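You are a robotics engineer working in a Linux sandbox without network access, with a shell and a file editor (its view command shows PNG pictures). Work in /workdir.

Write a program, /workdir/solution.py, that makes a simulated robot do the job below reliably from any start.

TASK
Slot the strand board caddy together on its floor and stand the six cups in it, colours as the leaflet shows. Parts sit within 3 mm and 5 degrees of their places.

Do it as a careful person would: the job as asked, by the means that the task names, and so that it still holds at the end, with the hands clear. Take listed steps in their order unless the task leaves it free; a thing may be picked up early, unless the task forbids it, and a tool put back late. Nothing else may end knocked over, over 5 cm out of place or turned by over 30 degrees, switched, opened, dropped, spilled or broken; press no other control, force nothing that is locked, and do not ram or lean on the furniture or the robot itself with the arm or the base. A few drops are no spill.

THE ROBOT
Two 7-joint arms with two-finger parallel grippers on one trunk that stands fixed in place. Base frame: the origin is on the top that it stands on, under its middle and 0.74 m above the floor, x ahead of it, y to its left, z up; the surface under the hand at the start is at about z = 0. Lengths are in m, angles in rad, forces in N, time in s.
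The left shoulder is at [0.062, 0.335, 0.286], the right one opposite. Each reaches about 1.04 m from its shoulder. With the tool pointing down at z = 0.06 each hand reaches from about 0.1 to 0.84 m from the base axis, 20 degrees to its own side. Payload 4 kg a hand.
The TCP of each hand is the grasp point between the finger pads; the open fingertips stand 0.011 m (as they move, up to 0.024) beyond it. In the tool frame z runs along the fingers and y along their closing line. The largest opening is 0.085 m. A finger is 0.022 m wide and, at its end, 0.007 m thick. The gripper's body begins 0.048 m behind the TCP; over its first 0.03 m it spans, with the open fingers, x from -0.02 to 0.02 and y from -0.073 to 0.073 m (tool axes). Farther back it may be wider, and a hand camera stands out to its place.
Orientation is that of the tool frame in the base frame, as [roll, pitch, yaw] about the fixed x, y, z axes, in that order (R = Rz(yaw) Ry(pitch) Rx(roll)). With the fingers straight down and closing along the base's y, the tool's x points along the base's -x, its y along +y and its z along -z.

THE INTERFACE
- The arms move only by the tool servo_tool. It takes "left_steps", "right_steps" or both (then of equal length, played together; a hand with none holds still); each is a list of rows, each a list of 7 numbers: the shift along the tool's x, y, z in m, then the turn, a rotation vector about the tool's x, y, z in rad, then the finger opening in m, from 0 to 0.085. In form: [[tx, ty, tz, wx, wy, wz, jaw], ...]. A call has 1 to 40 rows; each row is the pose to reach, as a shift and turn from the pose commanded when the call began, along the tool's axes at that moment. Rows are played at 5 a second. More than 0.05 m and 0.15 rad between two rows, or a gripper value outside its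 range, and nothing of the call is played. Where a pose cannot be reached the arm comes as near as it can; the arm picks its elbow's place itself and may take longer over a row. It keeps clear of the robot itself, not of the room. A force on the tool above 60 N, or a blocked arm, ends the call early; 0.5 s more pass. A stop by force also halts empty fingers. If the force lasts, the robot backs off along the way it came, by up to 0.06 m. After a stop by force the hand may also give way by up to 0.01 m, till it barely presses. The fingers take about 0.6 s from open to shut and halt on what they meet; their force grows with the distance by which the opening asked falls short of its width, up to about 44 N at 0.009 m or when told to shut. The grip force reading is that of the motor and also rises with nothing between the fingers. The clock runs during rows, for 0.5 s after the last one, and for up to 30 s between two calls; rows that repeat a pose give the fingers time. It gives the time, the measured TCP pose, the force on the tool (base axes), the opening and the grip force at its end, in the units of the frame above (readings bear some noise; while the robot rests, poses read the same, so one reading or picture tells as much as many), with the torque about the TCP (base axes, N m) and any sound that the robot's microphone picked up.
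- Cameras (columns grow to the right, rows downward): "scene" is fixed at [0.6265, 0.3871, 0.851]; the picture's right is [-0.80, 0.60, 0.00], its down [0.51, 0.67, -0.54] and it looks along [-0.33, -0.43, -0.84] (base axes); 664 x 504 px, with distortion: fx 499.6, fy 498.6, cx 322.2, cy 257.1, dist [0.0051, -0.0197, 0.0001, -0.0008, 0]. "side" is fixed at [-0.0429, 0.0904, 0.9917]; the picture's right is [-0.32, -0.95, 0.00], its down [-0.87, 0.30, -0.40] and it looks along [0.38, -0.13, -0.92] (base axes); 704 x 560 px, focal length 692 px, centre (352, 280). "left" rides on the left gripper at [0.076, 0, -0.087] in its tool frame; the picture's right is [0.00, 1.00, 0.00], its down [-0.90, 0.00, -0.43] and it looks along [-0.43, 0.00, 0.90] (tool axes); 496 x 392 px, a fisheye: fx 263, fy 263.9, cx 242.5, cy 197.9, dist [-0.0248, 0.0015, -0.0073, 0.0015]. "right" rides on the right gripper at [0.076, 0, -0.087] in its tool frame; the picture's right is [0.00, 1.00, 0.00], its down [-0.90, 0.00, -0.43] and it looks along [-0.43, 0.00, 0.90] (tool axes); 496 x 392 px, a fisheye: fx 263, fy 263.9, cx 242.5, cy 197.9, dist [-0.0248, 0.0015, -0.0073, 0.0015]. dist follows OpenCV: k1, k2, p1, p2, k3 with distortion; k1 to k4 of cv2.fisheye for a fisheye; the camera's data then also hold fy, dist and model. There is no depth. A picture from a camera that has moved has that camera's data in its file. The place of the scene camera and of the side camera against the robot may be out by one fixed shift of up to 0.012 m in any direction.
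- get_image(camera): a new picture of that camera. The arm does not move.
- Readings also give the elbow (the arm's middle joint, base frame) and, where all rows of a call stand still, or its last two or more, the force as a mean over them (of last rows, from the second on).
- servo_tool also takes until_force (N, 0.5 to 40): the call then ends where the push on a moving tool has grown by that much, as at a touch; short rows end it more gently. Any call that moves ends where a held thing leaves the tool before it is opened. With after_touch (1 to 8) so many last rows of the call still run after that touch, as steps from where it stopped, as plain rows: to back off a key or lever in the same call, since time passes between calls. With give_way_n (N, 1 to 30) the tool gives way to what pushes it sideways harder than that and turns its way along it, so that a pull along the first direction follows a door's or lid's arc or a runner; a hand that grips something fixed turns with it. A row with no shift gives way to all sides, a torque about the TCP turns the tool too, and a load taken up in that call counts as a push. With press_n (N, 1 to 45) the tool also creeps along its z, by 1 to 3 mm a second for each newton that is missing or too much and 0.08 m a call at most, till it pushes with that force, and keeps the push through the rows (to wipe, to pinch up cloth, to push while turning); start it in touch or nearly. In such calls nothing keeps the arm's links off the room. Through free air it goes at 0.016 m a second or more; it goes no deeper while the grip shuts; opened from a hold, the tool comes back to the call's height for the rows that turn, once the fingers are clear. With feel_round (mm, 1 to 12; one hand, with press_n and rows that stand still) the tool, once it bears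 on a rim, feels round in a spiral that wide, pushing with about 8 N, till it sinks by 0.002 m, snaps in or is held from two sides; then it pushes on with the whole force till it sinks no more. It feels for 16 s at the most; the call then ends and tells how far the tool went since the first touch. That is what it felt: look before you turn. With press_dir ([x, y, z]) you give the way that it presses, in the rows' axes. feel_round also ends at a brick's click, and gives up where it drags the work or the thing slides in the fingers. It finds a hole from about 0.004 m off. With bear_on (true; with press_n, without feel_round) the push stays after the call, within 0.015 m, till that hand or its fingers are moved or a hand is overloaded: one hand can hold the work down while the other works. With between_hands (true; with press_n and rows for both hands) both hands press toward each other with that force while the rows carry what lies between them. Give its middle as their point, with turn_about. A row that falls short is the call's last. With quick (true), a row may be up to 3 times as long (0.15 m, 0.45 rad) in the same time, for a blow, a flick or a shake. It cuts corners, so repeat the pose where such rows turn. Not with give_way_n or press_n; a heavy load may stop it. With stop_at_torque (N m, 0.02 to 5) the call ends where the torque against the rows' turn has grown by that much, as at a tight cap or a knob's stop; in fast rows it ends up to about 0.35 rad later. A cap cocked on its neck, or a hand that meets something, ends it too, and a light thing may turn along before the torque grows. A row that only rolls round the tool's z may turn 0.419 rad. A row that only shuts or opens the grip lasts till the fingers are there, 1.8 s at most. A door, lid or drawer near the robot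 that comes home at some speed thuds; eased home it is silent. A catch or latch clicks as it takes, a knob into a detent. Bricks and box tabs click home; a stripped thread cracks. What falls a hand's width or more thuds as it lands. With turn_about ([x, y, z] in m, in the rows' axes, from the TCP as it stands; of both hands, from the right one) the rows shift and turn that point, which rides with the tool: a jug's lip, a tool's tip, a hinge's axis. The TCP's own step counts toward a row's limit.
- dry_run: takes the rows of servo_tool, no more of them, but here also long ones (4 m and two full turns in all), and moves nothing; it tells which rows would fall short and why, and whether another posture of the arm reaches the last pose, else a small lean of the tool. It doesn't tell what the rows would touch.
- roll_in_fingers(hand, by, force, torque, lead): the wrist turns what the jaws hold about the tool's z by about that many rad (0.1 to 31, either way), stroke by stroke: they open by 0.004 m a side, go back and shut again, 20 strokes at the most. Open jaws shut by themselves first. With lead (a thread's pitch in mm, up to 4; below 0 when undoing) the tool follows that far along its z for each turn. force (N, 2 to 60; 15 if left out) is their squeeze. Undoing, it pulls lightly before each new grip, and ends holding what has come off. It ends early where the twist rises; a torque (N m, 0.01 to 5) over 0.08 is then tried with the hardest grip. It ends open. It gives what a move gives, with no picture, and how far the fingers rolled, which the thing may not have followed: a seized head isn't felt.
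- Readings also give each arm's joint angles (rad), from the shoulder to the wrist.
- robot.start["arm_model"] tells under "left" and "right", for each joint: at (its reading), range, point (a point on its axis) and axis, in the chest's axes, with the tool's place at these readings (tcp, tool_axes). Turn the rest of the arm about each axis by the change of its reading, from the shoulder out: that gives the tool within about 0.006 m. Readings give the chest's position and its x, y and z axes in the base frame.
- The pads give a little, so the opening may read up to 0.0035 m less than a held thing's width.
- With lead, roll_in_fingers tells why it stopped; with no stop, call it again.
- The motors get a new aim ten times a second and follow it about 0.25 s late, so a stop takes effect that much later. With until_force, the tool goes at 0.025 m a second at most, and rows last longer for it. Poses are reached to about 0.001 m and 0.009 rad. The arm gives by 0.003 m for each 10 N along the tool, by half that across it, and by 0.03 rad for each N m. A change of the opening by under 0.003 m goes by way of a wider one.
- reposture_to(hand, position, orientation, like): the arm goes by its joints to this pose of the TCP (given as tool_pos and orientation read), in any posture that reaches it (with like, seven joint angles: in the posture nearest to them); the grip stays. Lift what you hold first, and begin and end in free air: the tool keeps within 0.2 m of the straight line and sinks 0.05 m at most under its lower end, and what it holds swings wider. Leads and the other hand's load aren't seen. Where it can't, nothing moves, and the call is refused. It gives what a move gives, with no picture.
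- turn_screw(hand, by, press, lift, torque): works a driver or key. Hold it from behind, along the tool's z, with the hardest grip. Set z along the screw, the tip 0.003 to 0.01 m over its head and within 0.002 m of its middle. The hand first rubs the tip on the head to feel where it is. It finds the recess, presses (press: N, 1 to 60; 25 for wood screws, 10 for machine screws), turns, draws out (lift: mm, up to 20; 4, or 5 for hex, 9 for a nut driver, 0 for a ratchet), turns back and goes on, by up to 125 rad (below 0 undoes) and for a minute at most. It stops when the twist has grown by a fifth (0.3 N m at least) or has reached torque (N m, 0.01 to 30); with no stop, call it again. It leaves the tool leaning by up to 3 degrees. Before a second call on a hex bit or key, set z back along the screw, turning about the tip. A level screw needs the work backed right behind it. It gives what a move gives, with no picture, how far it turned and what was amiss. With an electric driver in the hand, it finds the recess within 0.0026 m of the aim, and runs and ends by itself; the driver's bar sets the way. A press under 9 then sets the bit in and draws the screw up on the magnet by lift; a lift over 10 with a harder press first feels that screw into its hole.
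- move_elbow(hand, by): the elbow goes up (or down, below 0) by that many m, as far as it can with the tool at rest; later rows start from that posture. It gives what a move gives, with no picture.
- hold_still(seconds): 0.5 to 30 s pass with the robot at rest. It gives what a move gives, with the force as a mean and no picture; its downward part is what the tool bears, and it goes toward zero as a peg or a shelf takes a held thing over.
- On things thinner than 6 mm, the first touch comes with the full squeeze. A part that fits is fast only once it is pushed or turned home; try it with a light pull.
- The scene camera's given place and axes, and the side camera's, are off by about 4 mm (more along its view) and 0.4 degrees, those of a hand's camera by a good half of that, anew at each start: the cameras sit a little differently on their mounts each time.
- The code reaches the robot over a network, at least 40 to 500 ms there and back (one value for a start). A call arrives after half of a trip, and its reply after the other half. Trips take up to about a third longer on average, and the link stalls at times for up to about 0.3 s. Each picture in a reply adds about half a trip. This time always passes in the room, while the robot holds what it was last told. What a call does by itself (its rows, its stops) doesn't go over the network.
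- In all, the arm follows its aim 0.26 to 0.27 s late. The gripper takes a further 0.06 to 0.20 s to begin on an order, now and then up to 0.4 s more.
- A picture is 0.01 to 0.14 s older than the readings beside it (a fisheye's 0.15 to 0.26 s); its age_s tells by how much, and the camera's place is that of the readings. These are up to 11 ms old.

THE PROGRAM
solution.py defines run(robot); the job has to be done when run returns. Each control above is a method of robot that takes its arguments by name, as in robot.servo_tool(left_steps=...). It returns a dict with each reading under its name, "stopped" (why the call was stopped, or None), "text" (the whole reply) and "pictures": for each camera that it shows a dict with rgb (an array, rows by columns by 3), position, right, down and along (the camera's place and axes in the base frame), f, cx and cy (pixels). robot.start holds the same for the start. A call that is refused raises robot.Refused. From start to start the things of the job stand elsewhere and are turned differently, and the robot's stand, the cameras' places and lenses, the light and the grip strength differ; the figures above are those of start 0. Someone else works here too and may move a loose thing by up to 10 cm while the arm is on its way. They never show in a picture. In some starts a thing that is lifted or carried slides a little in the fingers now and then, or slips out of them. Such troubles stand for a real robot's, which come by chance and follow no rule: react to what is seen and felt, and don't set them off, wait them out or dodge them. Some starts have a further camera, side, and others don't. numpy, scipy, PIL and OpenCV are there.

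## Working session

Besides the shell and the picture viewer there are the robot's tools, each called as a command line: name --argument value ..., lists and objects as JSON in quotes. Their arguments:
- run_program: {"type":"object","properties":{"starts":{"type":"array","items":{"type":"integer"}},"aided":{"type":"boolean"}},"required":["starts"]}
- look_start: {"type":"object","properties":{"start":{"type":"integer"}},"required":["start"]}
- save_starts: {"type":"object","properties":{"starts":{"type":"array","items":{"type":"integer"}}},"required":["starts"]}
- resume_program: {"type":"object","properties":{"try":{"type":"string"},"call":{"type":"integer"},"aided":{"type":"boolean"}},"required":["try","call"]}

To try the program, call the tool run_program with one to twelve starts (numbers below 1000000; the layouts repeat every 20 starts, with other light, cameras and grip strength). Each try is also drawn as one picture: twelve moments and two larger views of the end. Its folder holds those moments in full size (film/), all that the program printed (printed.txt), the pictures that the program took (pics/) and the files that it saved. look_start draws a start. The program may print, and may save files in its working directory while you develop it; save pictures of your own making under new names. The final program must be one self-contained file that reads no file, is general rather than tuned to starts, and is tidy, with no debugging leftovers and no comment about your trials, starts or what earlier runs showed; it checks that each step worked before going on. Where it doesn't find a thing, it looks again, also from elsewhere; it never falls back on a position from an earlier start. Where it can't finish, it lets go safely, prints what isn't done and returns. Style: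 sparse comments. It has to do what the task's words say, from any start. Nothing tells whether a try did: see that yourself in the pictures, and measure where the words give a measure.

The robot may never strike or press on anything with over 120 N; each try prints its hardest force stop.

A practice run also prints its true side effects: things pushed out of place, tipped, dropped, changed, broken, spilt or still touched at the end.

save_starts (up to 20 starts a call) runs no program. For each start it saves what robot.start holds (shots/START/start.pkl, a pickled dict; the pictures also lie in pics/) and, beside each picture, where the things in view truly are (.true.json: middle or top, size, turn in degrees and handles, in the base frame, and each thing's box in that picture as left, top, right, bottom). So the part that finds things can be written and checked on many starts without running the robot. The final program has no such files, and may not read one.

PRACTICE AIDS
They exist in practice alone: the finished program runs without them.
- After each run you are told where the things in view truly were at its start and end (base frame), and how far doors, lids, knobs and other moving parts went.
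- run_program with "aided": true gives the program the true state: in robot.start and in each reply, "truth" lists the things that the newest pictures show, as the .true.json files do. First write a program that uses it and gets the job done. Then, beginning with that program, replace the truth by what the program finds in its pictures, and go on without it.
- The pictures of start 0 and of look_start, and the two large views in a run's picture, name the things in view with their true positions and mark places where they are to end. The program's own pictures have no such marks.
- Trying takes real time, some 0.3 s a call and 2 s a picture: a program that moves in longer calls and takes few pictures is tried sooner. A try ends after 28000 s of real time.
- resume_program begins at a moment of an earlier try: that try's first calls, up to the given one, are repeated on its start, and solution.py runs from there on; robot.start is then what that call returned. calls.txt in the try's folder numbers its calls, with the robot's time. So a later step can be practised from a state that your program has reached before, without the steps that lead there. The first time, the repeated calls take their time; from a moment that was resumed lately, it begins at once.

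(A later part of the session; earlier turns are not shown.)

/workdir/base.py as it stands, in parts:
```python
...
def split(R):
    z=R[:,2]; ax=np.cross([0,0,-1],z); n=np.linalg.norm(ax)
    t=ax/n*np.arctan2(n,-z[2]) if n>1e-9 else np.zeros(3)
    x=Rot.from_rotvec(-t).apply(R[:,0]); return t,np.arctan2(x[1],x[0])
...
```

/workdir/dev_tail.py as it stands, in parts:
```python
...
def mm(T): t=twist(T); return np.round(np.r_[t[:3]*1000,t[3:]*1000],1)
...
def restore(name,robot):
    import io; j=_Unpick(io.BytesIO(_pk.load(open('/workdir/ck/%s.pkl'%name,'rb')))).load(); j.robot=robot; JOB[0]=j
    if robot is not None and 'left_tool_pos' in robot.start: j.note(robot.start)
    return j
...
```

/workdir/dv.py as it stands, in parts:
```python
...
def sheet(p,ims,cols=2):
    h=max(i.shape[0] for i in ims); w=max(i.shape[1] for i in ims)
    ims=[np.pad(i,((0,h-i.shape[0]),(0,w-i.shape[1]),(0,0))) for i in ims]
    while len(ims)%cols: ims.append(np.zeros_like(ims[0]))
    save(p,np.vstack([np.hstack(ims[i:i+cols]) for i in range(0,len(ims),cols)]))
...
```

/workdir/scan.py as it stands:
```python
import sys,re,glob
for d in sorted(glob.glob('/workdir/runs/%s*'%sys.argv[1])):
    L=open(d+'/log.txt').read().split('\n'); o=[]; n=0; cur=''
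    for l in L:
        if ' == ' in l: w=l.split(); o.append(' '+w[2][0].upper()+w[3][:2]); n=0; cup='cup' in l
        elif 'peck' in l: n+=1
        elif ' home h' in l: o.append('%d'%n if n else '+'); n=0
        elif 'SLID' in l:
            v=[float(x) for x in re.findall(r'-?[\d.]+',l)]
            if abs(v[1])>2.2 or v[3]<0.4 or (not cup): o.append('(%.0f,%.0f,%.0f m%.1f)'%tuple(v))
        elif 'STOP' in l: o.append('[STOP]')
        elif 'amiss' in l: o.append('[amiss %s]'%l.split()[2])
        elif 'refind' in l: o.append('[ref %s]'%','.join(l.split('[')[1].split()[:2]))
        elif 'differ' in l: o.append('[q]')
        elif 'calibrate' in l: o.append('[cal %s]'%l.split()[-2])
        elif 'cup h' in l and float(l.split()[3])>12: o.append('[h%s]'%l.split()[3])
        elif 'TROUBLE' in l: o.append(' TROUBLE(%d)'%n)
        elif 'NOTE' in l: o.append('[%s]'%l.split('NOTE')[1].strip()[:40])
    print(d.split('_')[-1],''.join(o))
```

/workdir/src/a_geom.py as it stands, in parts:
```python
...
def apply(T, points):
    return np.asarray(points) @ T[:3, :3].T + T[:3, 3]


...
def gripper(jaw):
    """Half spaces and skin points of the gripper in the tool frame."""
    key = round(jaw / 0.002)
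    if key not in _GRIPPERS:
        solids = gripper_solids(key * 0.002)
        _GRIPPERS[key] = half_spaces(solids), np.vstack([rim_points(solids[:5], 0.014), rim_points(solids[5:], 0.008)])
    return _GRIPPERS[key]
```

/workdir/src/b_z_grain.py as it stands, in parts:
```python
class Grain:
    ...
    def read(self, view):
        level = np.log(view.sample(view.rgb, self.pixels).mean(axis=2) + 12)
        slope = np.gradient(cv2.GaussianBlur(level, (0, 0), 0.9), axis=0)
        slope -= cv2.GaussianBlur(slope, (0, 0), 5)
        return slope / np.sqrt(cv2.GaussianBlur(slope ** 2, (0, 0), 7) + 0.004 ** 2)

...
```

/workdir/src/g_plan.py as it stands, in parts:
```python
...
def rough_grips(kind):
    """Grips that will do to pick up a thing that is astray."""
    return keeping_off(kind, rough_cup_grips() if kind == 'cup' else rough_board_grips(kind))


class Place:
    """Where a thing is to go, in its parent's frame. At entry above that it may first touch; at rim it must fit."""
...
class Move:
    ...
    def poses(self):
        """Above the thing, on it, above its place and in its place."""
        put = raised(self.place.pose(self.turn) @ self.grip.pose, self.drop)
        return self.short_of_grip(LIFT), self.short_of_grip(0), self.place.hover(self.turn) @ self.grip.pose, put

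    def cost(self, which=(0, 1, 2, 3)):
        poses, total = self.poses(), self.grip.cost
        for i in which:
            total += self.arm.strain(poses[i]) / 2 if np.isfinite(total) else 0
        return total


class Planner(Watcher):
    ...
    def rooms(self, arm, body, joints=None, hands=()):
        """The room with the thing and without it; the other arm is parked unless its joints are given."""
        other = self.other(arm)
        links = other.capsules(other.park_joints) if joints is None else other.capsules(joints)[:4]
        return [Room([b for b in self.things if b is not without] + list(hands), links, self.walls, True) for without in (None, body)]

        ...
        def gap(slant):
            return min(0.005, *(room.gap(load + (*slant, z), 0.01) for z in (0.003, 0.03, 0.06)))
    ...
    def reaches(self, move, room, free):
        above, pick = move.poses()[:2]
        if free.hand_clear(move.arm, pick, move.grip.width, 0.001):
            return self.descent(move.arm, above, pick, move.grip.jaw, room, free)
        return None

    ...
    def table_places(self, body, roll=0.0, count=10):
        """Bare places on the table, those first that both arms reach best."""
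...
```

run_program --starts '[6,10,11,13]'

```text
start 6: the program ran to its end; ended at 981 s after 339 calls; force stops 0; side effects: none; picture: runs/016_start6/film.png
truly, at the start (base frame, m): caddy floor middle [0.203, -0.154, 0.006], turned 100.0 degrees; caddy side middle [0.15, 0.16, 0.034], turned -82.0 degrees; caddy side middle [0.257, 0.175, 0.034], turned -82.0 degrees; cross board middle [0.186, 0.165, 0.028], turned -82.0 degrees; cross board middle [0.222, 0.17, 0.028], turned -82.0 degrees; cross board middle [0.293, 0.18, 0.028], turned -82.0 degrees; cross board middle [0.329, 0.185, 0.028], turned -82.0 degrees; handle board middle [0.364, 0.189, 0.066], turned -82.0 degrees; red parts cup middle [0.302, -0.361, 0.031], turned -38.0 degrees; red parts cup middle [0.268, -0.497, 0.031], turned -113.0 degrees; yellow parts cup middle [0.177, -0.446, 0.031], turned -19.0 degrees; yellow parts cup middle [0.175, -0.34, 0.031], turned -12.0 degrees; blue parts cup middle [0.374, -0.196, 0.031], turned -144.0 degrees; blue parts cup middle [0.429, -0.496, 0.031], turned -41.0 degrees; caddy leaflet middle [0.563, -0.11, 0.133], turned -90.0 degrees; spacer sleeve middle [0.285, -0.565, 0.011], turned -90.0 degrees
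truly, at the end (base frame, m): caddy floor middle [0.2, -0.155, 0.006], turned 101.0 degrees; caddy side middle [0.137, -0.166, 0.029], turned 101.0 degrees; caddy side middle [0.261, -0.143, 0.029], turned -79.0 degrees; cross board middle [0.182, -0.061, 0.034], turned -169.0 degrees; cross board middle [0.193, -0.123, 0.034], turned -169.0 degrees; cross board middle [0.216, -0.247, 0.034], turned -169.0 degrees; cross board middle [0.205, -0.185, 0.034], turned -169.0 degrees; handle board middle [0.199, -0.154, 0.072], turned -79.0 degrees; red parts cup middle [0.24, -0.209, 0.043], turned 11.0 degrees; red parts cup middle [0.157, -0.098, 0.043], turned 11.0 degrees; yellow parts cup middle [0.168, -0.161, 0.043], turned 101.0 degrees; yellow parts cup middle [0.229, -0.148, 0.043], turned -79.0 degrees; blue parts cup middle [0.219, -0.088, 0.043], turned -169.0 degrees; blue parts cup middle [0.316, -0.091, 0.025], turned 22.0 degrees; caddy leaflet middle [0.563, -0.11, 0.133], turned -90.0 degrees; slotted board holder middle [0.258, 0.175, 0.011], turned -82.0 degrees
Stopped: the blue cup lies where no hand can take it.
Not in place: blue cup.

start 10: the program ran to its end; ended at 744 s after 276 calls; force stops 0; side effects: none; picture: runs/016_start10/film.png
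truly, at the start (base frame, m): caddy floor middle [0.341, -0.124, 0.006], turned -100.0 degrees; caddy side middle [0.268, 0.234, 0.034], turned -109.0 degrees; caddy side middle [0.37, 0.199, 0.034], turned -109.0 degrees; cross board middle [0.302, 0.223, 0.028], turned -109.0 degrees; cross board middle [0.336, 0.211, 0.028], turned -109.0 degrees; cross board middle [0.404, 0.187, 0.028], turned -109.0 degrees; cross board middle [0.438, 0.175, 0.028], turned -109.0 degrees; handle board middle [0.472, 0.163, 0.066], turned -109.0 degrees; red parts cup middle [0.096, -0.201, 0.031], turned -170.0 degrees; red parts cup middle [0.558, -0.308, 0.031], turned 6.0 degrees; yellow parts cup middle [0.449, -0.373, 0.031], turned -99.0 degrees; yellow parts cup middle [0.526, -0.469, 0.031], turned 53.0 degrees; blue parts cup middle [0.509, -0.227, 0.031], turned -64.0 degrees; blue parts cup middle [0.321, -0.324, 0.031], turned -117.0 degrees; slotted board holder middle [0.37, 0.199, 0.011], turned -109.0 degrees; caddy leaflet middle [0.672, -0.035, 0.133], turned -89.0 degrees
truly, at the end (base frame, m): caddy floor middle [0.343, -0.123, 0.006], turned -99.0 degrees; caddy side middle [0.281, -0.113, 0.029], turned -99.0 degrees; caddy side middle [0.405, -0.133, 0.029], turned -99.0 degrees; cross board middle [0.338, -0.154, 0.034], turned 171.0 degrees; cross board middle [0.348, -0.092, 0.034], turned 171.0 degrees; cross board middle [0.327, -0.216, 0.034], turned 171.0 degrees; cross board middle [0.358, -0.03, 0.034], turned 171.0 degrees; handle board middle [0.343, -0.123, 0.072], turned -99.0 degrees; red parts cup middle [0.322, -0.056, 0.043], turned -99.0 degrees; red parts cup middle [0.364, -0.19, 0.043], turned -9.0 degrees; yellow parts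 cup middle [0.374, -0.128, 0.043], turned -9.0 degrees; yellow parts cup middle [0.31, -0.119, 0.043], turned 80.0 degrees; blue parts cup middle [0.303, -0.179, 0.043], turned -9.0 degrees; blue parts cup middle [0.385, -0.065, 0.043], turned 171.0 degrees; caddy leaflet middle [0.672, -0.035, 0.133], turned -89.0 degrees; slotted board holder middle [0.37, 0.199, 0.011], turned -109.0 degrees
The caddy is together and the six cups stand in it.

start 11: the program ran to its end; ended at 824 s after 294 calls; force stops 0; side effects: none; picture: runs/016_start11/film.png
truly, at the start (base frame, m): caddy floor middle [0.388, 0.0, 0.006], turned 9.0 degrees; caddy side middle [0.195, 0.297, 0.034], turned -100.0 degrees; caddy side middle [0.301, 0.279, 0.034], turned -100.0 degrees; cross board middle [0.23, 0.291, 0.028], turned -100.0 degrees; cross board middle [0.266, 0.285, 0.028], turned -100.0 degrees; cross board middle [0.337, 0.273, 0.028], turned -100.0 degrees; cross board middle [0.372, 0.266, 0.028], turned -100.0 degrees; handle board middle [0.408, 0.26, 0.066], turned -100.0 degrees; red parts cup middle [0.202, -0.08, 0.031], turned 113.0 degrees; red parts cup middle [0.287, -0.162, 0.031], turned -37.0 degrees; yellow parts cup middle [0.367, -0.319, 0.031], turned 142.0 degrees; yellow parts cup middle [0.405, -0.227, 0.031], turned -34.0 degrees; blue parts cup middle [0.577, -0.291, 0.031], turned 77.0 degrees; blue parts cup middle [0.257, -0.26, 0.031], turned -129.0 degrees; caddy leaflet middle [0.657, 0.039, 0.133], turned -87.0 degrees; slotted board holder middle [0.301, 0.279, 0.011], turned -100.0 degrees
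truly, at the end (base frame, m): caddy floor middle [0.391, 0.001, 0.006], turned 9.0 degrees; caddy side middle [0.401, -0.061, 0.029], turned -171.0 degrees; caddy side middle [0.381, 0.063, 0.029], turned -171.0 degrees; cross board middle [0.297, -0.014, 0.034], turned -81.0 degrees; cross board middle [0.36, -0.004, 0.034], turned -81.0 degrees; cross board middle [0.422, 0.006, 0.034], turned -81.0 degrees; cross board middle [0.484, 0.016, 0.034], turned -81.0 degrees; handle board middle [0.39, 0.001, 0.072], turned -171.0 degrees; red parts cup middle [0.333, -0.04, 0.043], turned -171.0 degrees; red parts cup middle [0.449, 0.043, 0.043], turned -80.0 degrees; yellow parts cup middle [0.385, 0.031, 0.043], turned -171.0 degrees; yellow parts cup middle [0.36, -0.179, 0.031], turned 10.0 degrees; blue parts cup middle [0.323, 0.021, 0.043], turned 99.0 degrees; blue parts cup middle [0.458, -0.019, 0.043], turned -171.0 degrees; spacer sleeve middle [0.385, -0.415, 0.011], turned -90.0 degrees; spacer sleeve middle [0.33, -0.415, 0.011], turned -90.0 degrees
Stopped: no arm can bring the yellow cup to its place.
Not in place: yellow cup.

start 13: the program ran to its end; ended at 777 s after 291 calls; force stops 0; side effects: none; picture: runs/016_start13/film.png
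truly, at the start (base frame, m): caddy floor middle [0.374, -0.137, 0.006], turned -94.0 degrees; caddy side middle [0.253, 0.17, 0.034], turned -68.0 degrees; caddy side middle [0.353, 0.21, 0.034], turned -68.0 degrees; cross board middle [0.287, 0.183, 0.028], turned -68.0 degrees; cross board middle [0.32, 0.197, 0.028], turned -68.0 degrees; cross board middle [0.387, 0.224, 0.028], turned -68.0 degrees; cross board middle [0.42, 0.237, 0.028], turned -68.0 degrees; handle board middle [0.453, 0.251, 0.066], turned -68.0 degrees; red parts cup middle [0.226, -0.081, 0.031], turned 47.0 degrees; red parts cup middle [0.19, -0.311, 0.031], turned 81.0 degrees; yellow parts cup middle [0.518, -0.373, 0.031], turned -143.0 degrees; yellow parts cup middle [0.432, -0.352, 0.031], turned 108.0 degrees; blue parts cup middle [0.511, -0.104, 0.031], turned 92.0 degrees; blue parts cup middle [0.29, -0.349, 0.031], turned 114.0 degrees; caddy leaflet middle [0.673, -0.082, 0.133], turned -88.0 degrees; slotted board holder middle [0.353, 0.21, 0.011], turned -68.0 degrees
truly, at the end (base frame, m): caddy floor middle [0.377, -0.135, 0.006], turned -94.0 degrees; caddy side middle [0.314, -0.13, 0.029], turned -94.0 degrees; caddy side middle [0.44, -0.139, 0.029], turned -94.0 degrees; cross board middle [0.375, -0.166, 0.034], turned -4.0 degrees; cross board middle [0.38, -0.103, 0.034], turned -4.0 degrees; cross board middle [0.384, -0.04, 0.034], turned -4.0 degrees; cross board middle [0.371, -0.229, 0.034], turned -4.0 degrees; handle board middle [0.378, -0.134, 0.072], turned -94.0 degrees; red parts cup middle [0.404, -0.198, 0.043], turned -4.0 degrees; red parts cup middle [0.352, -0.07, 0.043], turned 86.0 degrees; yellow parts cup middle [0.345, -0.132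, 0.043], turned -94.0 degrees; yellow parts cup middle [0.409, -0.136, 0.043], turned 87.0 degrees; blue parts cup middle [0.341, -0.194, 0.043], turned 86.0 degrees; blue parts cup middle [0.413, -0.072, 0.043], turned 86.0 degrees; caddy leaflet middle [0.673, -0.082, 0.133], turned -88.0 degrees; slotted board holder middle [0.352, 0.211, 0.011], turned -69.0 degrees
The caddy is together and the six cups stand in it.
```

```bash
cd /workdir && python3 scan.py 016 | cut -c1-700; for s in 6 11; do echo == $s; grep -n -E "seat|NOTE|TROUBLE|==|STOP" runs/016_start$s/log.txt | tail -22 | cut -c1-200; done
```

```text
start10 [cal 0.99][cal 0.96] Lsi1 Rsi1 Rcr1 Rcr1 Rcr(0,10,0 m0.6)1 Rha(-0,7,0 m0.7)1 Rcr1 Rha1 Rye Rye Rbl Rre[ref -0.4,0.2] Lre[ref 50.8,68.8] Lre Lbl
start11 [cal 0.97][cal 1.00] Rsi1 Rsi1 Rcr1 Rcr1 Rcr1 Rha1 Rcr1 Rha1 Rye Rye Rbl Rre Rre[ref -87.4,-42.] Rre[ref 0.5,-0.2][h44.4][h44.4] Rbl Rye TROUBLE(0)
start13 [cal 0.99][cal 0.93] Lsi1 Lsi1 Lcr1 Lcr1 Lcr1 Lha2 Lcr1 Lha1 Rye Rye Rye Rbl[ref -0.3,0.1] Rre Lre Lbl[ref 0.2,-0.1]
start6 [cal 0.99][cal 0.91] Lsi1 Rsi1 Rcr1 Rcr1 Lcr[ref -0.,-0.3]1 Lha(1,6,0 m0.7)1 Lcr1 Lha1 Lye[STOP][recover the yellow cup slipped out of th][found yellow cup 1.97 [ 176. -340.   30.] Lye(-2,4,-7 m0.7)[ref 0.2,0.1][ref -0.1,-0.1] Lye[STOP][recover the left arm was stopped on its ] Lye[q] Rye Lye Lbl[ref 1.5,0.2][ref -0.,-0.1] Rre Rre Rbl Lbl[STOP][recover the blue cup slipped out of the ][found blue cup 1.54 [316. -91.  27.] [-0] TROUBLE(0)
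== 6
150:552 NOTE found yellow cup 1.97 [ 176. -340.   30.] [0.02 0.   1.  ] spot [ 201. -343.   30.]
151:552 == left yellow cup [   24.7     3.5    66.9  2102.8 -2094.7   169.9] to [  229.5  -148.6    12.      0.      0.  -1387.7] w 0.0028
164:600    seat yellow cup [-1.1  0.3 -0.1] at [ 228.4 -148.5   42.9] off 1.2 turn 0.5 ag 0.56 like 0.99 0.37
165:600 == left yellow cup [    0.      5.6    63.5  1971.7 -1971.7   451.3] to [360. -30.   0.   0.   0. 183.] w 0.0506
166:622 STOP stopped in row 12 (left hand): the arm was blocked (arm near the other arm); the commanded pose is now the measured one op 66.3 [ 173.8 -378.8  172.8]
167:622 NOTE recover the left arm was stopped on its way: stopped in row 12 (left hand): the arm was blocked (arm near the other arm); the commanded pose is now the measured one
168:624 == left yellow cup [    0.      5.6    63.5  1971.7 -1971.7   451.3] to [360. -30.   0.   0.   0. 183.] w 0.0506
170:628 == right yellow cup [   5.6    0.    63.5 3062.4   -0.  -700.9] to [ 360.   -30.     0.     0.     0.  1753.8] w 0.0506
178:675 == left yellow cup [    0.     -0.     60.8  2221.4 -2221.4    -0. ] to [ 167.6 -160.3   12.     0.     0.  1753.8] w 0.0506
189:722    seat yellow cup [-0.4 -0.2 -0.1] at [ 167.7 -159.9   42.9] off 0.5 turn 0.3 ag 1.00 like 0.92 0.29
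190:722 == left blue cup [  -24.7     0.     65.2 -2201.9  2201.9   -42.7] to [  218.4   -86.1    12.      0.      0.  -1384.8] w 0.0028
204:768    seat blue cup [-0.2 -0.3  0.1] at [218.5 -87.7  43.1] off 0.3 turn 0.4 ag 0.95 like 0.96 0.48
205:768 == right red cup [   24.7    -0.     65.2  2201.9 -2201.9   -42.7] to [ 156.8  -99.1   12.     0.     0.  1757.2] w 0.0028
217:827    seat red cup [0.1 0.6 0. ] at [156.7 -98.1  43. ] off 0.6 turn 0.3 ag 0.79 like 0.83 0.53
218:827 == right red cup [    3.5   -24.7    66.9 -3087.5    -6.    309.8] to [ 241.4 -211.1   12.     0.     0.   182.6] w 0.0028
230:862    seat red cup [-1.7  0.7  0.1] at [ 239.9 -209.8   43.1] off 1.9 turn 0.2 ag 0.72 like 0.94 0.86
231:862 == right blue cup [   0.     0.    60.8 3141.6    0.     0. ] to [360.  -30.    0.    0.    0.  185.1] w 0.0506
239:898 == left blue cup [   -0.    -24.7    65.2 -3102.8     0.      0. ] to [ 179.7 -222.1   12.     0.     0.   185.1] w 0.0028
244:928 STOP stopped in row 13 (left hand): the held thing left the tool; the commanded pose is now the measured one op 0.1 [364.9 -54.  140.9]
245:928 NOTE recover the blue cup slipped out of the left hand
260:953 NOTE found blue cup 1.54 [316. -91.  27.] [-0.93 -0.37  0.04] spot [366. -54.  30.]
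261:953 TROUBLE the blue cup lies where no hand can take it None
== 11
165:588 == right red cup [   0.    24.7   65.2 3102.8    0.     0. ] to [ 333.2  -40.5   12.     0.     0.  1734.6] w 0.0028
176:629    seat red cup [-0.9 -0.1  0.3] at [331.9 -40.2  43.3] off 1.0 turn 0.6 ag 1.00 like 0.66 0.56
177:629 == right red cup [   24.7    -0.     65.2 -2201.9 -2201.9    42.7] to [447.   42.4  12.    0.    0.  162.2] w 0.0028
181:643 == right red cup [  -0.    24.7   65.2    0.  3141.   -60.9] to [  447.     42.4    12.      0.      0.  -1408.6] w 0.0028
198:688    seat red cup [1.5 0.6 0.3] at [448.9  42.3  43.3] off 1.6 turn 0.5 ag 0.85 like 0.84 0.79
199:688 == right blue cup [  24.7    3.5   66.9 2129.1 2137.4 -255.4] to [  457.7   -20.4    12.      0.      0.  -1407.8] w 0.0028
210:728    seat blue cup [0.2 0.6 0.9] at [458.  -19.6  43.9] off 1.1 turn 1.4 ag 0.96 like 0.97 0.84
226:746    seat side board [-0.2 -0.6 -0.2] at [400.8 -61.6  28.3] off 0.7 turn 0.7 ag 0.84 like 0.90 0.82
227:746    seat side board [-0.3 -0.2  0.1] at [380.2  63.1  28.6] off 0.4 turn 0.2 ag 0.98 like 0.99 0.78
228:746    seat cross board [-0.6  0.1  0. ] at [297.  -14.1  34. ] off 0.6 turn 0.4 ag 0.86 like 0.93 0.90
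229:746    seat cross board [-0.6 -0.1 -0.4] at [359.1  -4.1  33.6] off 0.7 turn 0.5 ag 0.88 like 0.88 0.44
230:746    seat cross board [-0.6  0.1 -1.1] at [421.3   6.4  32.9] off 1.2 turn 0.6 ag 0.76 like 0.91 0.71
231:746    seat cross board [-0.4 -0.1 -1.1] at [483.6  16.5  32.9] off 1.2 turn 0.3 ag 0.82 like 0.89 0.94
232:746    seat handle board [-0.8 -0.4  0. ] at [390.    0.8  72. ] off 0.9 turn 0.1 ag 0.91 like 0.93 0.77
233:746    seat yellow cup [-1.4 -0.5 -0.2] at [384.2  31.7  42.8] off 1.5 turn 0.5 ag 0.98 like 0.99 0.94
234:746    seat yellow cup [-0.2 -2.6 -0.3] at [395.7 -32.5  42.7] off 2.6 turn 0.6 ag 0.86 like 0.98 0.92
235:746    seat blue cup [-1.4 -0.4 -0.1] at [322.1  21.6  42.9] off 1.4 turn 0.5 ag 0.81 like 0.93 1.00
236:746    seat red cup [-1.8 -0.4 -0. ] at [332.  -40.6  43. ] off 1.8 turn 0.3 ag 0.89 like 0.71 0.89
237:746    seat red cup [ 0.1  0.6 -0.1] at [447.9  43.1  42.9] off 0.6 turn 0.5 ag 0.83 like 0.92 1.00
238:746    seat blue cup [-0.4  0.8 -0.4] at [457.6 -18.8  42.6] off 1.0 turn 1.1 ag 0.84 like 0.97 0.96
239:746 == right yellow cup [   -0.    -25.     72.2 -3102.8     0.      0. ] to [ 360.  -180.     0.     0.     0.   163.4] w 0.0028
247:788 TROUBLE no arm can bring the yellow cup to its place None
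```

```bash
cd /workdir && for s in 10 13; do echo == $s; grep -E "seat" runs/016_start$s/log.txt | tail -19 | grep cup | cut -c1-200; done
```

```text
== 10
505    seat yellow cup [-1.3 -0.9  0. ] at [ 311.3 -119.2   43. ] off 1.6 turn 0.5 ag 1.00 like 0.97 0.29
544    seat yellow cup [0.3 0.4 0.5] at [ 375.1 -128.1   43.5] off 0.7 turn 0.1 ag 0.95 like 0.99 0.91
580    seat blue cup [0.8 0.4 0.1] at [ 302.9 -180.    43.1] off 0.9 turn 0.4 ag 0.83 like 0.93 0.53
618    seat red cup [0.2 0.4 0.2] at [ 364.6 -190.3   43.2] off 0.5 turn 0.7 ag 0.83 like 0.93 0.81
681    seat red cup [-0.1  0.7  0. ] at [322.1 -55.6  43. ] off 0.7 turn 0.4 ag 0.73 like 0.82 0.54
716    seat blue cup [0.6 0.5 0.5] at [384.7 -65.2  43.5] off 1.0 turn 0.7 ag 0.97 like 0.97 0.73
734    seat yellow cup [-1.4 -1.2 -0.2] at [ 310.7 -119.4   42.8] off 1.8 turn 0.7 ag 0.88 like 0.98 0.95
734    seat yellow cup [0.9 0.3 0.4] at [ 375.1 -128.1   43.4] off 1.0 turn 0.5 ag 0.91 like 0.97 0.94
734    seat blue cup [ 1.2  0.9 -0.3] at [ 303.  -179.5   42.7] off 1.5 turn 0.1 ag 0.80 like 0.95 0.97
734    seat red cup [0.5 0.5 0.1] at [ 364.5 -190.1   43.1] off 0.7 turn 0.4 ag 0.85 like 0.87 1.00
734    seat red cup [ 0.   0.6 -0.1] at [322.2 -55.5  42.9] off 0.6 turn 0.3 ag 0.88 like 0.83 0.87
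734    seat blue cup [ 0.6  1.3 -0.1] at [385.  -64.9  42.9] off 1.4 turn 0.5 ag 0.71 like 0.96 1.00
== 13
555    seat yellow cup [-0.4  0.2  0.3] at [ 345.4 -131.5   43.3] off 0.5 turn 0.2 ag 0.97 like 0.98 0.28
588    seat yellow cup [ 1.  -0.2  0.6] at [ 409.6 -136.1   43.6] off 1.2 turn 0.3 ag 0.69 like 0.96 0.89
625    seat blue cup [-1.1  0.7  0.2] at [ 340.2 -194.1   43.2] off 1.3 turn 0.2 ag 0.88 like 0.95 0.52
661    seat red cup [0.1 1.1 0.3] at [ 404.  -197.6   43.3] off 1.1 turn 0.7 ag 0.80 like 0.93 0.84
707    seat red cup [0.8 0.3 0. ] at [351.8 -69.1  43. ] off 0.9 turn 0.6 ag 0.74 like 0.84 0.56
744    seat blue cup [0.7 1.5 0.4] at [414.  -72.3  43.4] off 1.7 turn 0.7 ag 0.73 like 0.94 0.80
769    seat yellow cup [-0.1  0.7 -0. ] at [ 345.8 -132.2   43. ] off 0.7 turn 0.5 ag 0.93 like 0.99 0.96
769    seat yellow cup [0.7 0.6 0.8] at [ 409.5 -136.4   43.8] off 1.2 turn 1.0 ag 0.87 like 0.98 0.93
769    seat blue cup [-0.6  1.7  0.4] at [ 341.2 -194.    43.4] off 1.9 turn 0.2 ag 0.86 like 0.97 0.95
769    seat red cup [0.3 2.1 0.1] at [ 405.  -197.7   43.1] off 2.1 turn 0.7 ag 0.93 like 0.87 1.00
769    seat red cup [1.6 0.7 0.2] at [351.6 -69.3  43.2] off 1.7 turn 0.4 ag 0.90 like 0.83 0.89
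769    seat blue cup [1.  2.3 0.3] at [413.8 -71.8  43.3] off 2.5 turn 1.6 ag 0.83 like 0.95 1.00
```

```bash
cd /workdir && grep -n "keep#" runs/016_start6/log.txt | tail -12 | tr '\n' ' '; sed -n 128,150p runs/016_start6/log.txt | cut -c1-200; sed -n 239,260p runs/016_start6/log.txt | cut -c1-200
```

```text
138:   keep#66 fallen 139:   keep#67 fallen 246:   keep#106 fallen 247:   keep#107 fallen 248:   keep#108 fallen 249:   keep#109 fallen 250:   keep#110 fallen 251:   keep#111 fallen 263:   keep#114 end 264:   keep#115 end 265:   keep#116 end 516 look#63 floor [ 0.1  0.3  0.   0.   0.  -0.7] sd [0.06 0.06 0.   0.   0.   0.66] ag 0.96 140
 handle board [ 0.3 -0.1  0.4  4.2 -1.1 -1.6] sd [ 0.52  0.46  0.49  3.92 16.49  1.99] ag 1.00 64
516    seat handle board [-0.3 -0.3  0.4] at [ 199.5 -155.    72.4] off 0.6 turn 0.3 ag 1.00 like 0.99 1.00
516 == left yellow cup [   24.7     3.5    66.9  2102.8 -2094.7   169.9] to [  230.7  -148.8    12.      0.      0.  -1384. ] w 0.0028
525 look#64 yellow cup [  4.9   1.8   0.    0.    0.  -14.3] sd [ 0.14  0.18  0.    0.    0.   10.69] ag 0.95 90
528 look#65 yellow cup [ 0.5 -0.2  0.   0.   0.  10.5] sd [0.12 0.15 0.   0.   0.   4.87] ag 0.87 90
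531 down err [-0.2 -0.5  0.3 -2.8  2.8  8.7] aim [ 0.  0. -0.] F [-0.5 -0.1  0.1] M [-0.   -0.01 -0.  ] op 13.4 
533 shut err [-0.2 -0.5  0.2 -1.   2.2 -0.1] aim [ 0.  0. -0.] F [-1.   0.6  0.8] M [ 0.02 -0.    0.01] op 2.8 
536 STOP stopped in row 13 (left hand): the held thing left the tool; the commanded pose is now the measured one op 0.0 [ 201.4 -340.8  142.3]
536 NOTE recover the yellow cup slipped out of the left hand
   keep#66 fallen
   keep#67 fallen
552 look#68 floor [-0.5 -1.1  0.   0.   0.  -3.7] sd [0.09 0.08 0.   0.   0.   0.96] ag 0.64 60
552 look#69 red cup [ 3.5 -2.4  0.   0.   0.  88.6] sd [ 0.17  0.3   0.    0.    0.   12.31] ag 1.00 146
552 look#70 red cup [  1.3  -2.    0.    0.    0.  -76.9] sd [ 0.19  0.16  0.    0.    0.   10.12] ag 0.93 136
552 look#71 blue cup [   2.4   -2.8    0.     0.     0.  -112.2] sd [ 0.77  0.3   0.    0.    0.   20.78] ag 0.98 81
552    guess ag 1.00 292 cover 5734 sunk 0.0 [ 175.9 -340.    30.4] [0.02 0.   1.  ]
552    guess ag 0.63 168 cover 5556 sunk -2.4 [ 172.6 -342.7   25.3] [-0.17 -0.95  0.25]
552    guess ag 0.63 184 cover 5591 sunk -0.5 [ 172.7 -341.1   30.3] [ 0.17  0.95 -0.24]
552    guess ag 0.41 120 cover 5489 sunk 0.0 [ 167.7 -337.7   40.3] [ 0.99 -0.11  0.02]
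552    guess ag 0.39 115 cover 5399 sunk 0.0 [ 170.3 -337.5   41.3] [-0.97  0.23  0.  ]
552    guess ag 0.75 218 cover 5712 sunk 0.0 [ 172.9 -342.    30.1] [-0.02 -0.01 -1.  ]
552 NOTE found yellow cup 1.97 [ 176. -340.   30.] [0.02 0.   1.  ] spot [ 201. -343.   30.]
898 == left blue cup [   -0.    -24.7    65.2 -3102.8     0.      0. ] to [ 179.7 -222.1   12.     0.     0.   185.1] w 0.0028
916 look#104 blue cup [ 0.4 -0.8  0.   0.   0.   0.5] sd [0.14 0.12 0.   0.   0.   7.07] ag 0.97 108
919 look#105 blue cup [-0.3  1.3  0.   0.   0.  10.5] sd [0.17 0.11 0.   0.   0.   7.88] ag 0.82 81
922 down err [-1.2 -0.  -0.5 -0.2 -0.9  1.8] aim [ 0. -0. -0.] F [-0.6 -0.4  0.4] M [ 0.02 -0.02 -0.03] op 14.1 
924 shut err [-1.2  0.1 -0.6 -0.2 -0.9  1.8] aim [ 0. -0. -0.] F [-0.1 -0.2 -0.8] M [-0.04 -0.02  0.03] op 2.5 
928 STOP stopped in row 13 (left hand): the held thing left the tool; the commanded pose is now the measured one op 0.1 [364.9 -54.  140.9]
928 NOTE recover the blue cup slipped out of the left hand
   keep#106 fallen
   keep#107 fallen
   keep#108 fallen
   keep#109 fallen
   keep#110 fallen
   keep#111 fallen
953 look#112 floor [0.6 0.3 0.  0.  0.  0.4] sd [0.08 0.11 0.   0.   0.   1.16] ag 0.76 165
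953 look#113 rack [ 0.1 -0.7  0.   0.   0.  -0.7] sd [0.22 0.14 0.   0.   0.   1.8 ] ag 1.00 255
953    guess ag 0.59 514 cover 16217 sunk 0.0 [315.4 -92.2  27.1] [ 0.91  0.42 -0.02]
953    guess ag 0.30 260 cover 11677 sunk 0.0 [310.4 -86.4  30.8] [ 0.44 -0.89  0.14]
953    guess ag 0.16 144 cover 11865 sunk 0.0 [312.6 -92.5  26. ] [-0.04  1.    0.03]
953    guess ag 0.39 345 cover 15289 sunk -6.6 [313.9 -92.8  31.5] [ 0.67  0.18 -0.72]
953    guess ag 0.44 364 cover 14858 sunk -10.3 [313.2 -93.4  20.7] [-0.16 -0.03  0.99]
953    guess ag 0.68 595 cover 16720 sunk 0.0 [316.1 -91.3  26.8] [-0.93 -0.37  0.04]
953 NOTE found blue cup 1.54 [316. -91.  27.] [-0.93 -0.37  0.04] spot [366. -54.  30.]
```

```bash
cd /workdir && python3 - <<'E'
exec(open('dv.py').read())
ims=[cv2.imread('runs/016_start6/fit%03d.jpg'%i)[...,::-1] for i in (106,108,110,114)]
sheet('v/a.png',[cv2.resize(i,(744,588),interpolation=cv2.INTER_AREA) for i in ims])
E
grep -n "stopped\|left the tool" runs/016_start6/calls.txt | head; sed -n 1,3p runs/016_start6/calls.txt | cut -c1-200
```

```text
1 2.1 s servo_tool
2 4.0 s servo_tool
3 6.0 s move_elbow
```

View /workdir/v/a.png

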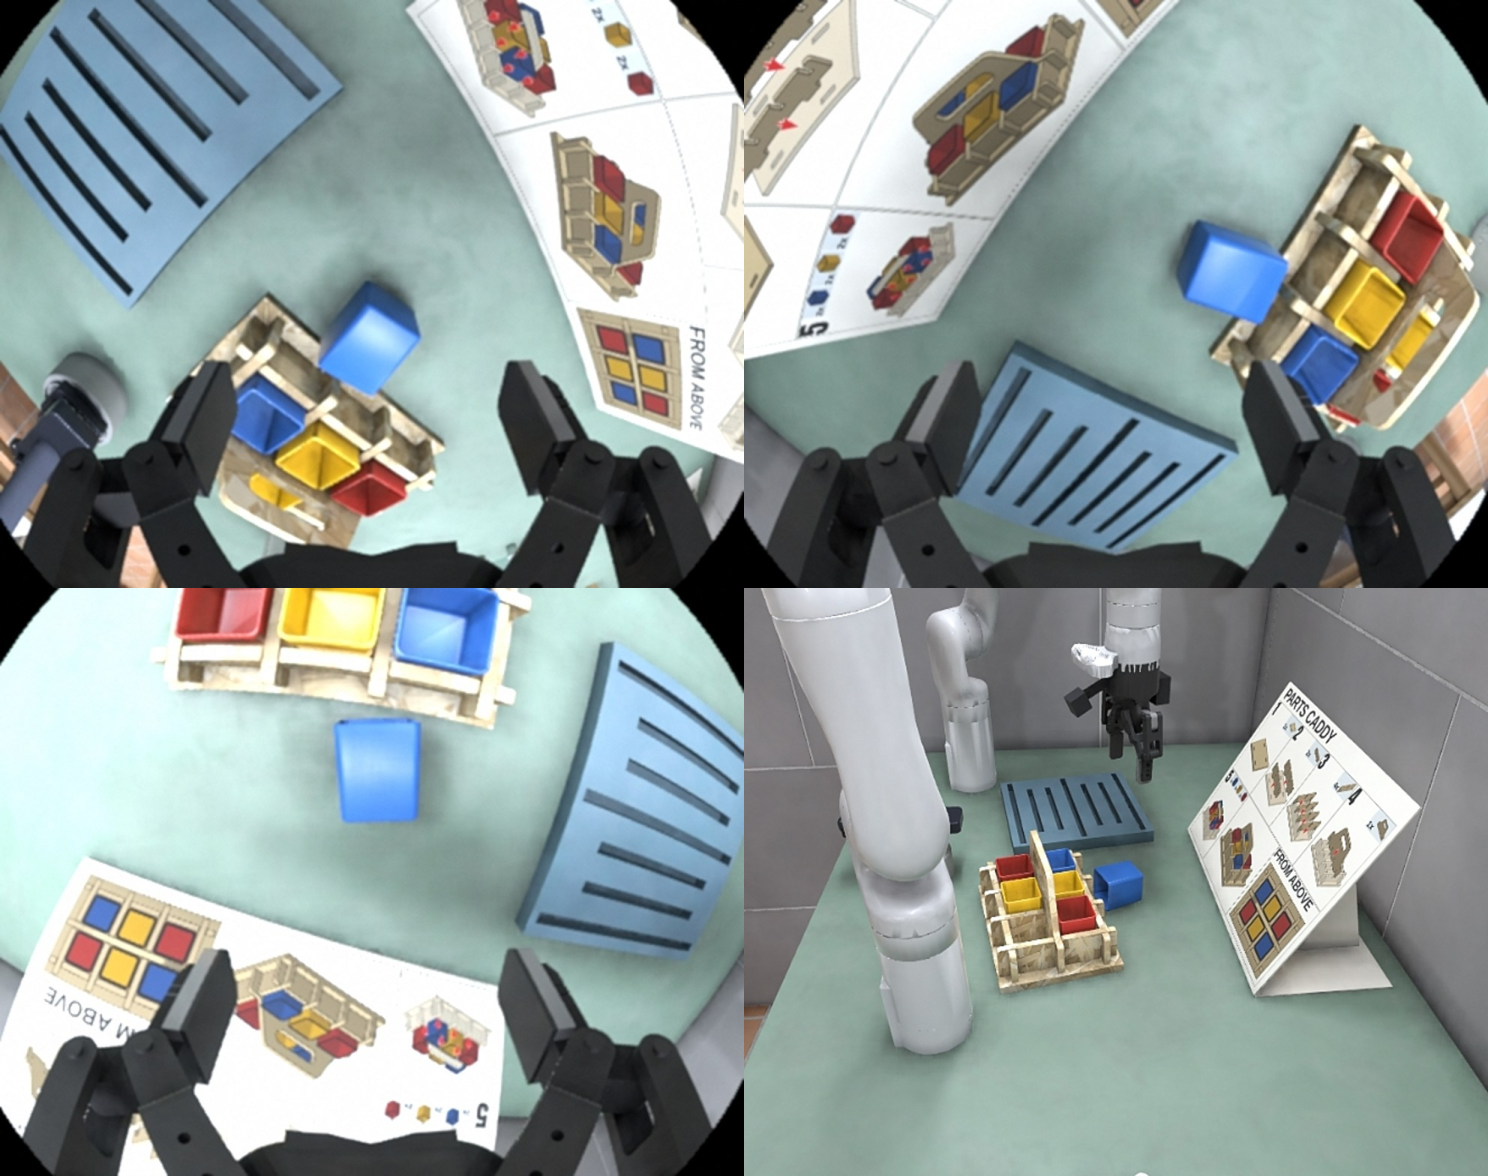

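```bash
cd /workdir && cat > t36.py <<'E'
exec(open('fake.py').read().split('class Fit:')[0])
def LOG(*a): pass
job=restore(sys.argv[1],None); 
body=[b for b in job.things if b.astray][0]; print(body,mm(body.pose),job.walls)
for arm in job.arms:
    room,free=job.rooms(arm,body)
    G=rough_grips(body.kind); print(arm.name,len(G))
    for g in G:
        m=Move(arm,body,g,Place(None,np.eye(4)),0)
        c=m.cost((0,1))
        if np.isfinite(c):
            job.known={}
            pick=m.poses()[1]
            pts=apply(pick,gripper(g.jaw)[1])
            print('  lean %.2f cost %.1f gap %.1f'%(np.arccos(-pick[2,2]),c,1000*free.gap(pts,0.02)),np.round(apply(g.pose,(0,0,0.015))*1000),'reach',job.reaches(m,room,free) is not None if free.gap(pts,0.02)>0.002 else '')
print([mm(p.local)[:2] for p in job.table_places(body,np.pi/2,5)])
E
OMP_NUM_THREADS=1 python3 t36.py t6 2>&1 | cut -c1-200 | head -90
```

```text
blue cup [  344.8   -79.7    25.4  1959.2   358.9 -2038.7] [0.687 0.503]
left 192
  lean 1.53 cost 2.5 gap -61.5 [ 0.  0. 33.] reach 
  lean 1.53 cost 3.5 gap -61.0 [ 0.  0. 44.] reach 
  lean 1.27 cost 1.9 gap -34.0 [-1.  0. 33.] reach 
  lean 1.27 cost 2.9 gap -30.7 [-3.  0. 44.] reach 
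  lean 1.00 cost 1.5 gap -19.9 [-1.  0. 33.] reach 
  lean 1.00 cost 2.5 gap -18.6 [-7.  0. 42.] reach 
  lean 0.74 cost 1.2 gap -19.0 [-2.  0. 33.] reach 
  lean 0.74 cost 2.2 gap -13.0 [-9.  0. 40.] reach 
  lean 0.48 cost 1.0 gap -5.3 [-2.  0. 32.] reach 
  lean 0.48 cost 2.0 gap -4.1 [-11.   0.  38.] reach 
  lean 0.22 cost 1.0 gap 2.5 [-2.  0. 32.] reach False
  lean 0.22 cost 2.0 gap 2.4 [-13.   0.  34.] reach False
  lean 0.05 cost 1.0 gap 21.1 [-2.  0. 31.] reach True
  lean 0.05 cost 2.0 gap 29.2 [-13.   0.  31.] reach True
  lean 0.31 cost 1.0 gap 23.4 [-2. -0. 30.] reach True
  lean 0.31 cost 2.0 gap 35.5 [-13.  -0.  28.] reach True
  lean 0.57 cost 1.1 gap 22.4 [-2. -0. 30.] reach True
  lean 0.57 cost 2.1 gap 31.7 [-11.  -0.  24.] reach True
  lean 0.83 cost 1.4 gap 20.1 [-2. -0. 29.] reach True
  lean 0.83 cost 2.4 gap 27.6 [-9. -0. 22.] reach True
  lean 1.09 cost 1.8 gap 18.4 [-1. -0. 29.] reach False
  lean 1.09 cost 2.8 gap 23.5 [-7. -0. 20.] reach False
  lean 1.35 cost 2.7 gap -8.0 [-1. -0. 29.] reach 
  lean 1.35 cost 3.8 gap -5.6 [-3. -0. 18.] reach 
  lean 1.53 cost 2.5 gap -34.0 [-0.  0. 33.] reach 
  lean 1.53 cost 3.5 gap -33.5 [-0.  0. 44.] reach 
  lean 1.53 cost 2.5 gap -34.9 [-0. -1. 33.] reach 
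  lean 1.53 cost 3.5 gap -34.5 [-0. -3. 44.] reach 
  lean 1.54 cost 2.5 gap -35.9 [-0. -1. 33.] reach 
  lean 1.54 cost 3.5 gap -35.6 [-0. -7. 42.] reach 
  lean 1.55 cost 2.6 gap -37.1 [-0. -2. 33.] reach 
  lean 1.55 cost 3.6 gap -37.0 [-0. -9. 40.] reach 
  lean 1.57 cost 2.6 gap -38.4 [-0. -2. 32.] reach 
  lean 1.57 cost 3.6 gap -38.4 [ -0. -11.  38.] reach 
  lean 1.62 cost 3.9 gap -42.5 [-0. -1. 29.] reach 
  lean 1.62 cost 4.9 gap -43.1 [-0. -7. 20.] reach 
  lean 1.62 cost 3.5 gap -42.6 [ 0. -1. 29.] reach 
  lean 1.62 cost 4.5 gap -43.1 [ 0. -3. 18.] reach 
  lean 1.52 cost 3.0 gap -33.4 [-0.  1. 33.] reach 
  lean 1.52 cost 4.2 gap -32.9 [-0.  3. 44.] reach 
  lean 1.53 cost 2.5 gap -25.5 [-0. -0. 33.] reach 
  lean 1.53 cost 3.5 gap -25.0 [-0. -0. 44.] reach 
  lean 1.35 cost 2.5 gap -43.8 [-1.  0. 29.] reach 
  lean 1.35 cost 3.6 gap -41.4 [-3.  0. 18.] reach 
  lean 1.09 cost 1.6 gap -25.8 [-1.  0. 29.] reach 
  lean 1.09 cost 2.7 gap -30.1 [-7.  0. 20.] reach 
  lean 0.83 cost 1.3 gap 12.0 [-2.  0. 29.] reach False
  lean 0.83 cost 2.3 gap 10.3 [-9.  0. 22.] reach False
  lean 0.57 cost 1.1 gap 22.4 [-2.  0. 30.] reach True
  lean 0.57 cost 2.1 gap 31.7 [-11.   0.  24.] reach True
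  lean 0.31 cost 1.0 gap 23.4 [-2.  0. 30.] reach True
  lean 0.31 cost 2.0 gap 35.5 [-13.   0.  28.] reach True
  lean 0.05 cost 1.0 gap 21.1 [-2.  0. 31.] reach True
  lean 0.05 cost 2.0 gap 29.2 [-13.   0.  31.] reach True
  lean 0.22 cost 1.0 gap 10.5 [-2.  0. 32.] reach True
  lean 0.22 cost 2.0 gap 16.4 [-13.   0.  34.] reach True
  lean 0.48 cost 1.0 gap -0.1 [-2.  0. 32.] reach 
  lean 0.48 cost 2.0 gap 0.1 [-11.   0.  38.] reach 
  lean 0.74 cost 1.2 gap -16.4 [-2.  0. 33.] reach 
  lean 0.74 cost 2.2 gap -8.6 [-9.  0. 40.] reach 
  lean 1.00 cost 1.5 gap -22.1 [-1. -0. 33.] reach 
  lean 1.00 cost 2.5 gap -17.7 [-7. -0. 42.] reach 
  lean 1.27 cost 2.0 gap -21.2 [-1. -0. 33.] reach 
  lean 1.27 cost 3.0 gap -22.4 [-3. -0. 44.] reach 
  lean 1.53 cost 3.2 gap -34.0 [ 0. -0. 33.] reach 
  lean 1.53 cost 4.2 gap -33.5 [ 0. -0. 44.] reach 
  lean 1.52 cost 3.4 gap -33.4 [ 0.  1. 33.] reach 
  lean 1.52 cost 4.5 gap -32.9 [ 0.  3. 44.] reach 
  lean 1.62 cost 2.8 gap -42.6 [-0. -1. 29.] reach 
  lean 1.62 cost 3.8 gap -43.1 [-0. -3. 18.] reach 
  lean 1.62 cost 2.7 gap -42.5 [-0. -1. 29.] reach 
  lean 1.62 cost 3.7 gap -43.1 [-0. -7. 20.] reach 
  lean 1.62 cost 2.7 gap -42.5 [-0. -2. 29.] reach 
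  lean 1.62 cost 3.7 gap -43.0 [-0. -9. 22.] reach 
  lean 1.61 cost 2.7 gap -42.2 [-0. -2. 30.] reach 
  lean 1.61 cost 3.7 gap -42.6 [ -0. -11.  24.] reach 
  lean 1.60 cost 2.7 gap -41.6 [-0. -2. 30.] reach 
  lean 1.60 cost 3.7 gap -41.9 [ -0. -13.  28.] reach 
  lean 1.53 cost 3.7 gap -34.9 [ 0. -1. 33.] reach 
  lean 1.53 cost 4.7 gap -34.5 [ 0. -3. 44.] reach 
right 192
  lean 0.22 cost 1.9 gap 2.5 [-2.  0. 32.] reach False
  lean 0.22 cost 2.9 gap 2.4 [-13.   0.  34.] reach False
  lean 0.05 cost 2.2 gap 21.1 [-2.  0. 31.] reach True
  lean 0.05 cost 3.2 gap 29.2 [-13.   0.  31.] reach True
  lean 0.31 cost 2.5 gap 23.4 [-2. -0. 30.] reach True
  lean 1.54 cost 3.6 gap -35.9 [-0. -1. 33.] reach 
  lean 1.54 cost 4.5 gap -35.6 [-0. -7. 42.] reach 
```

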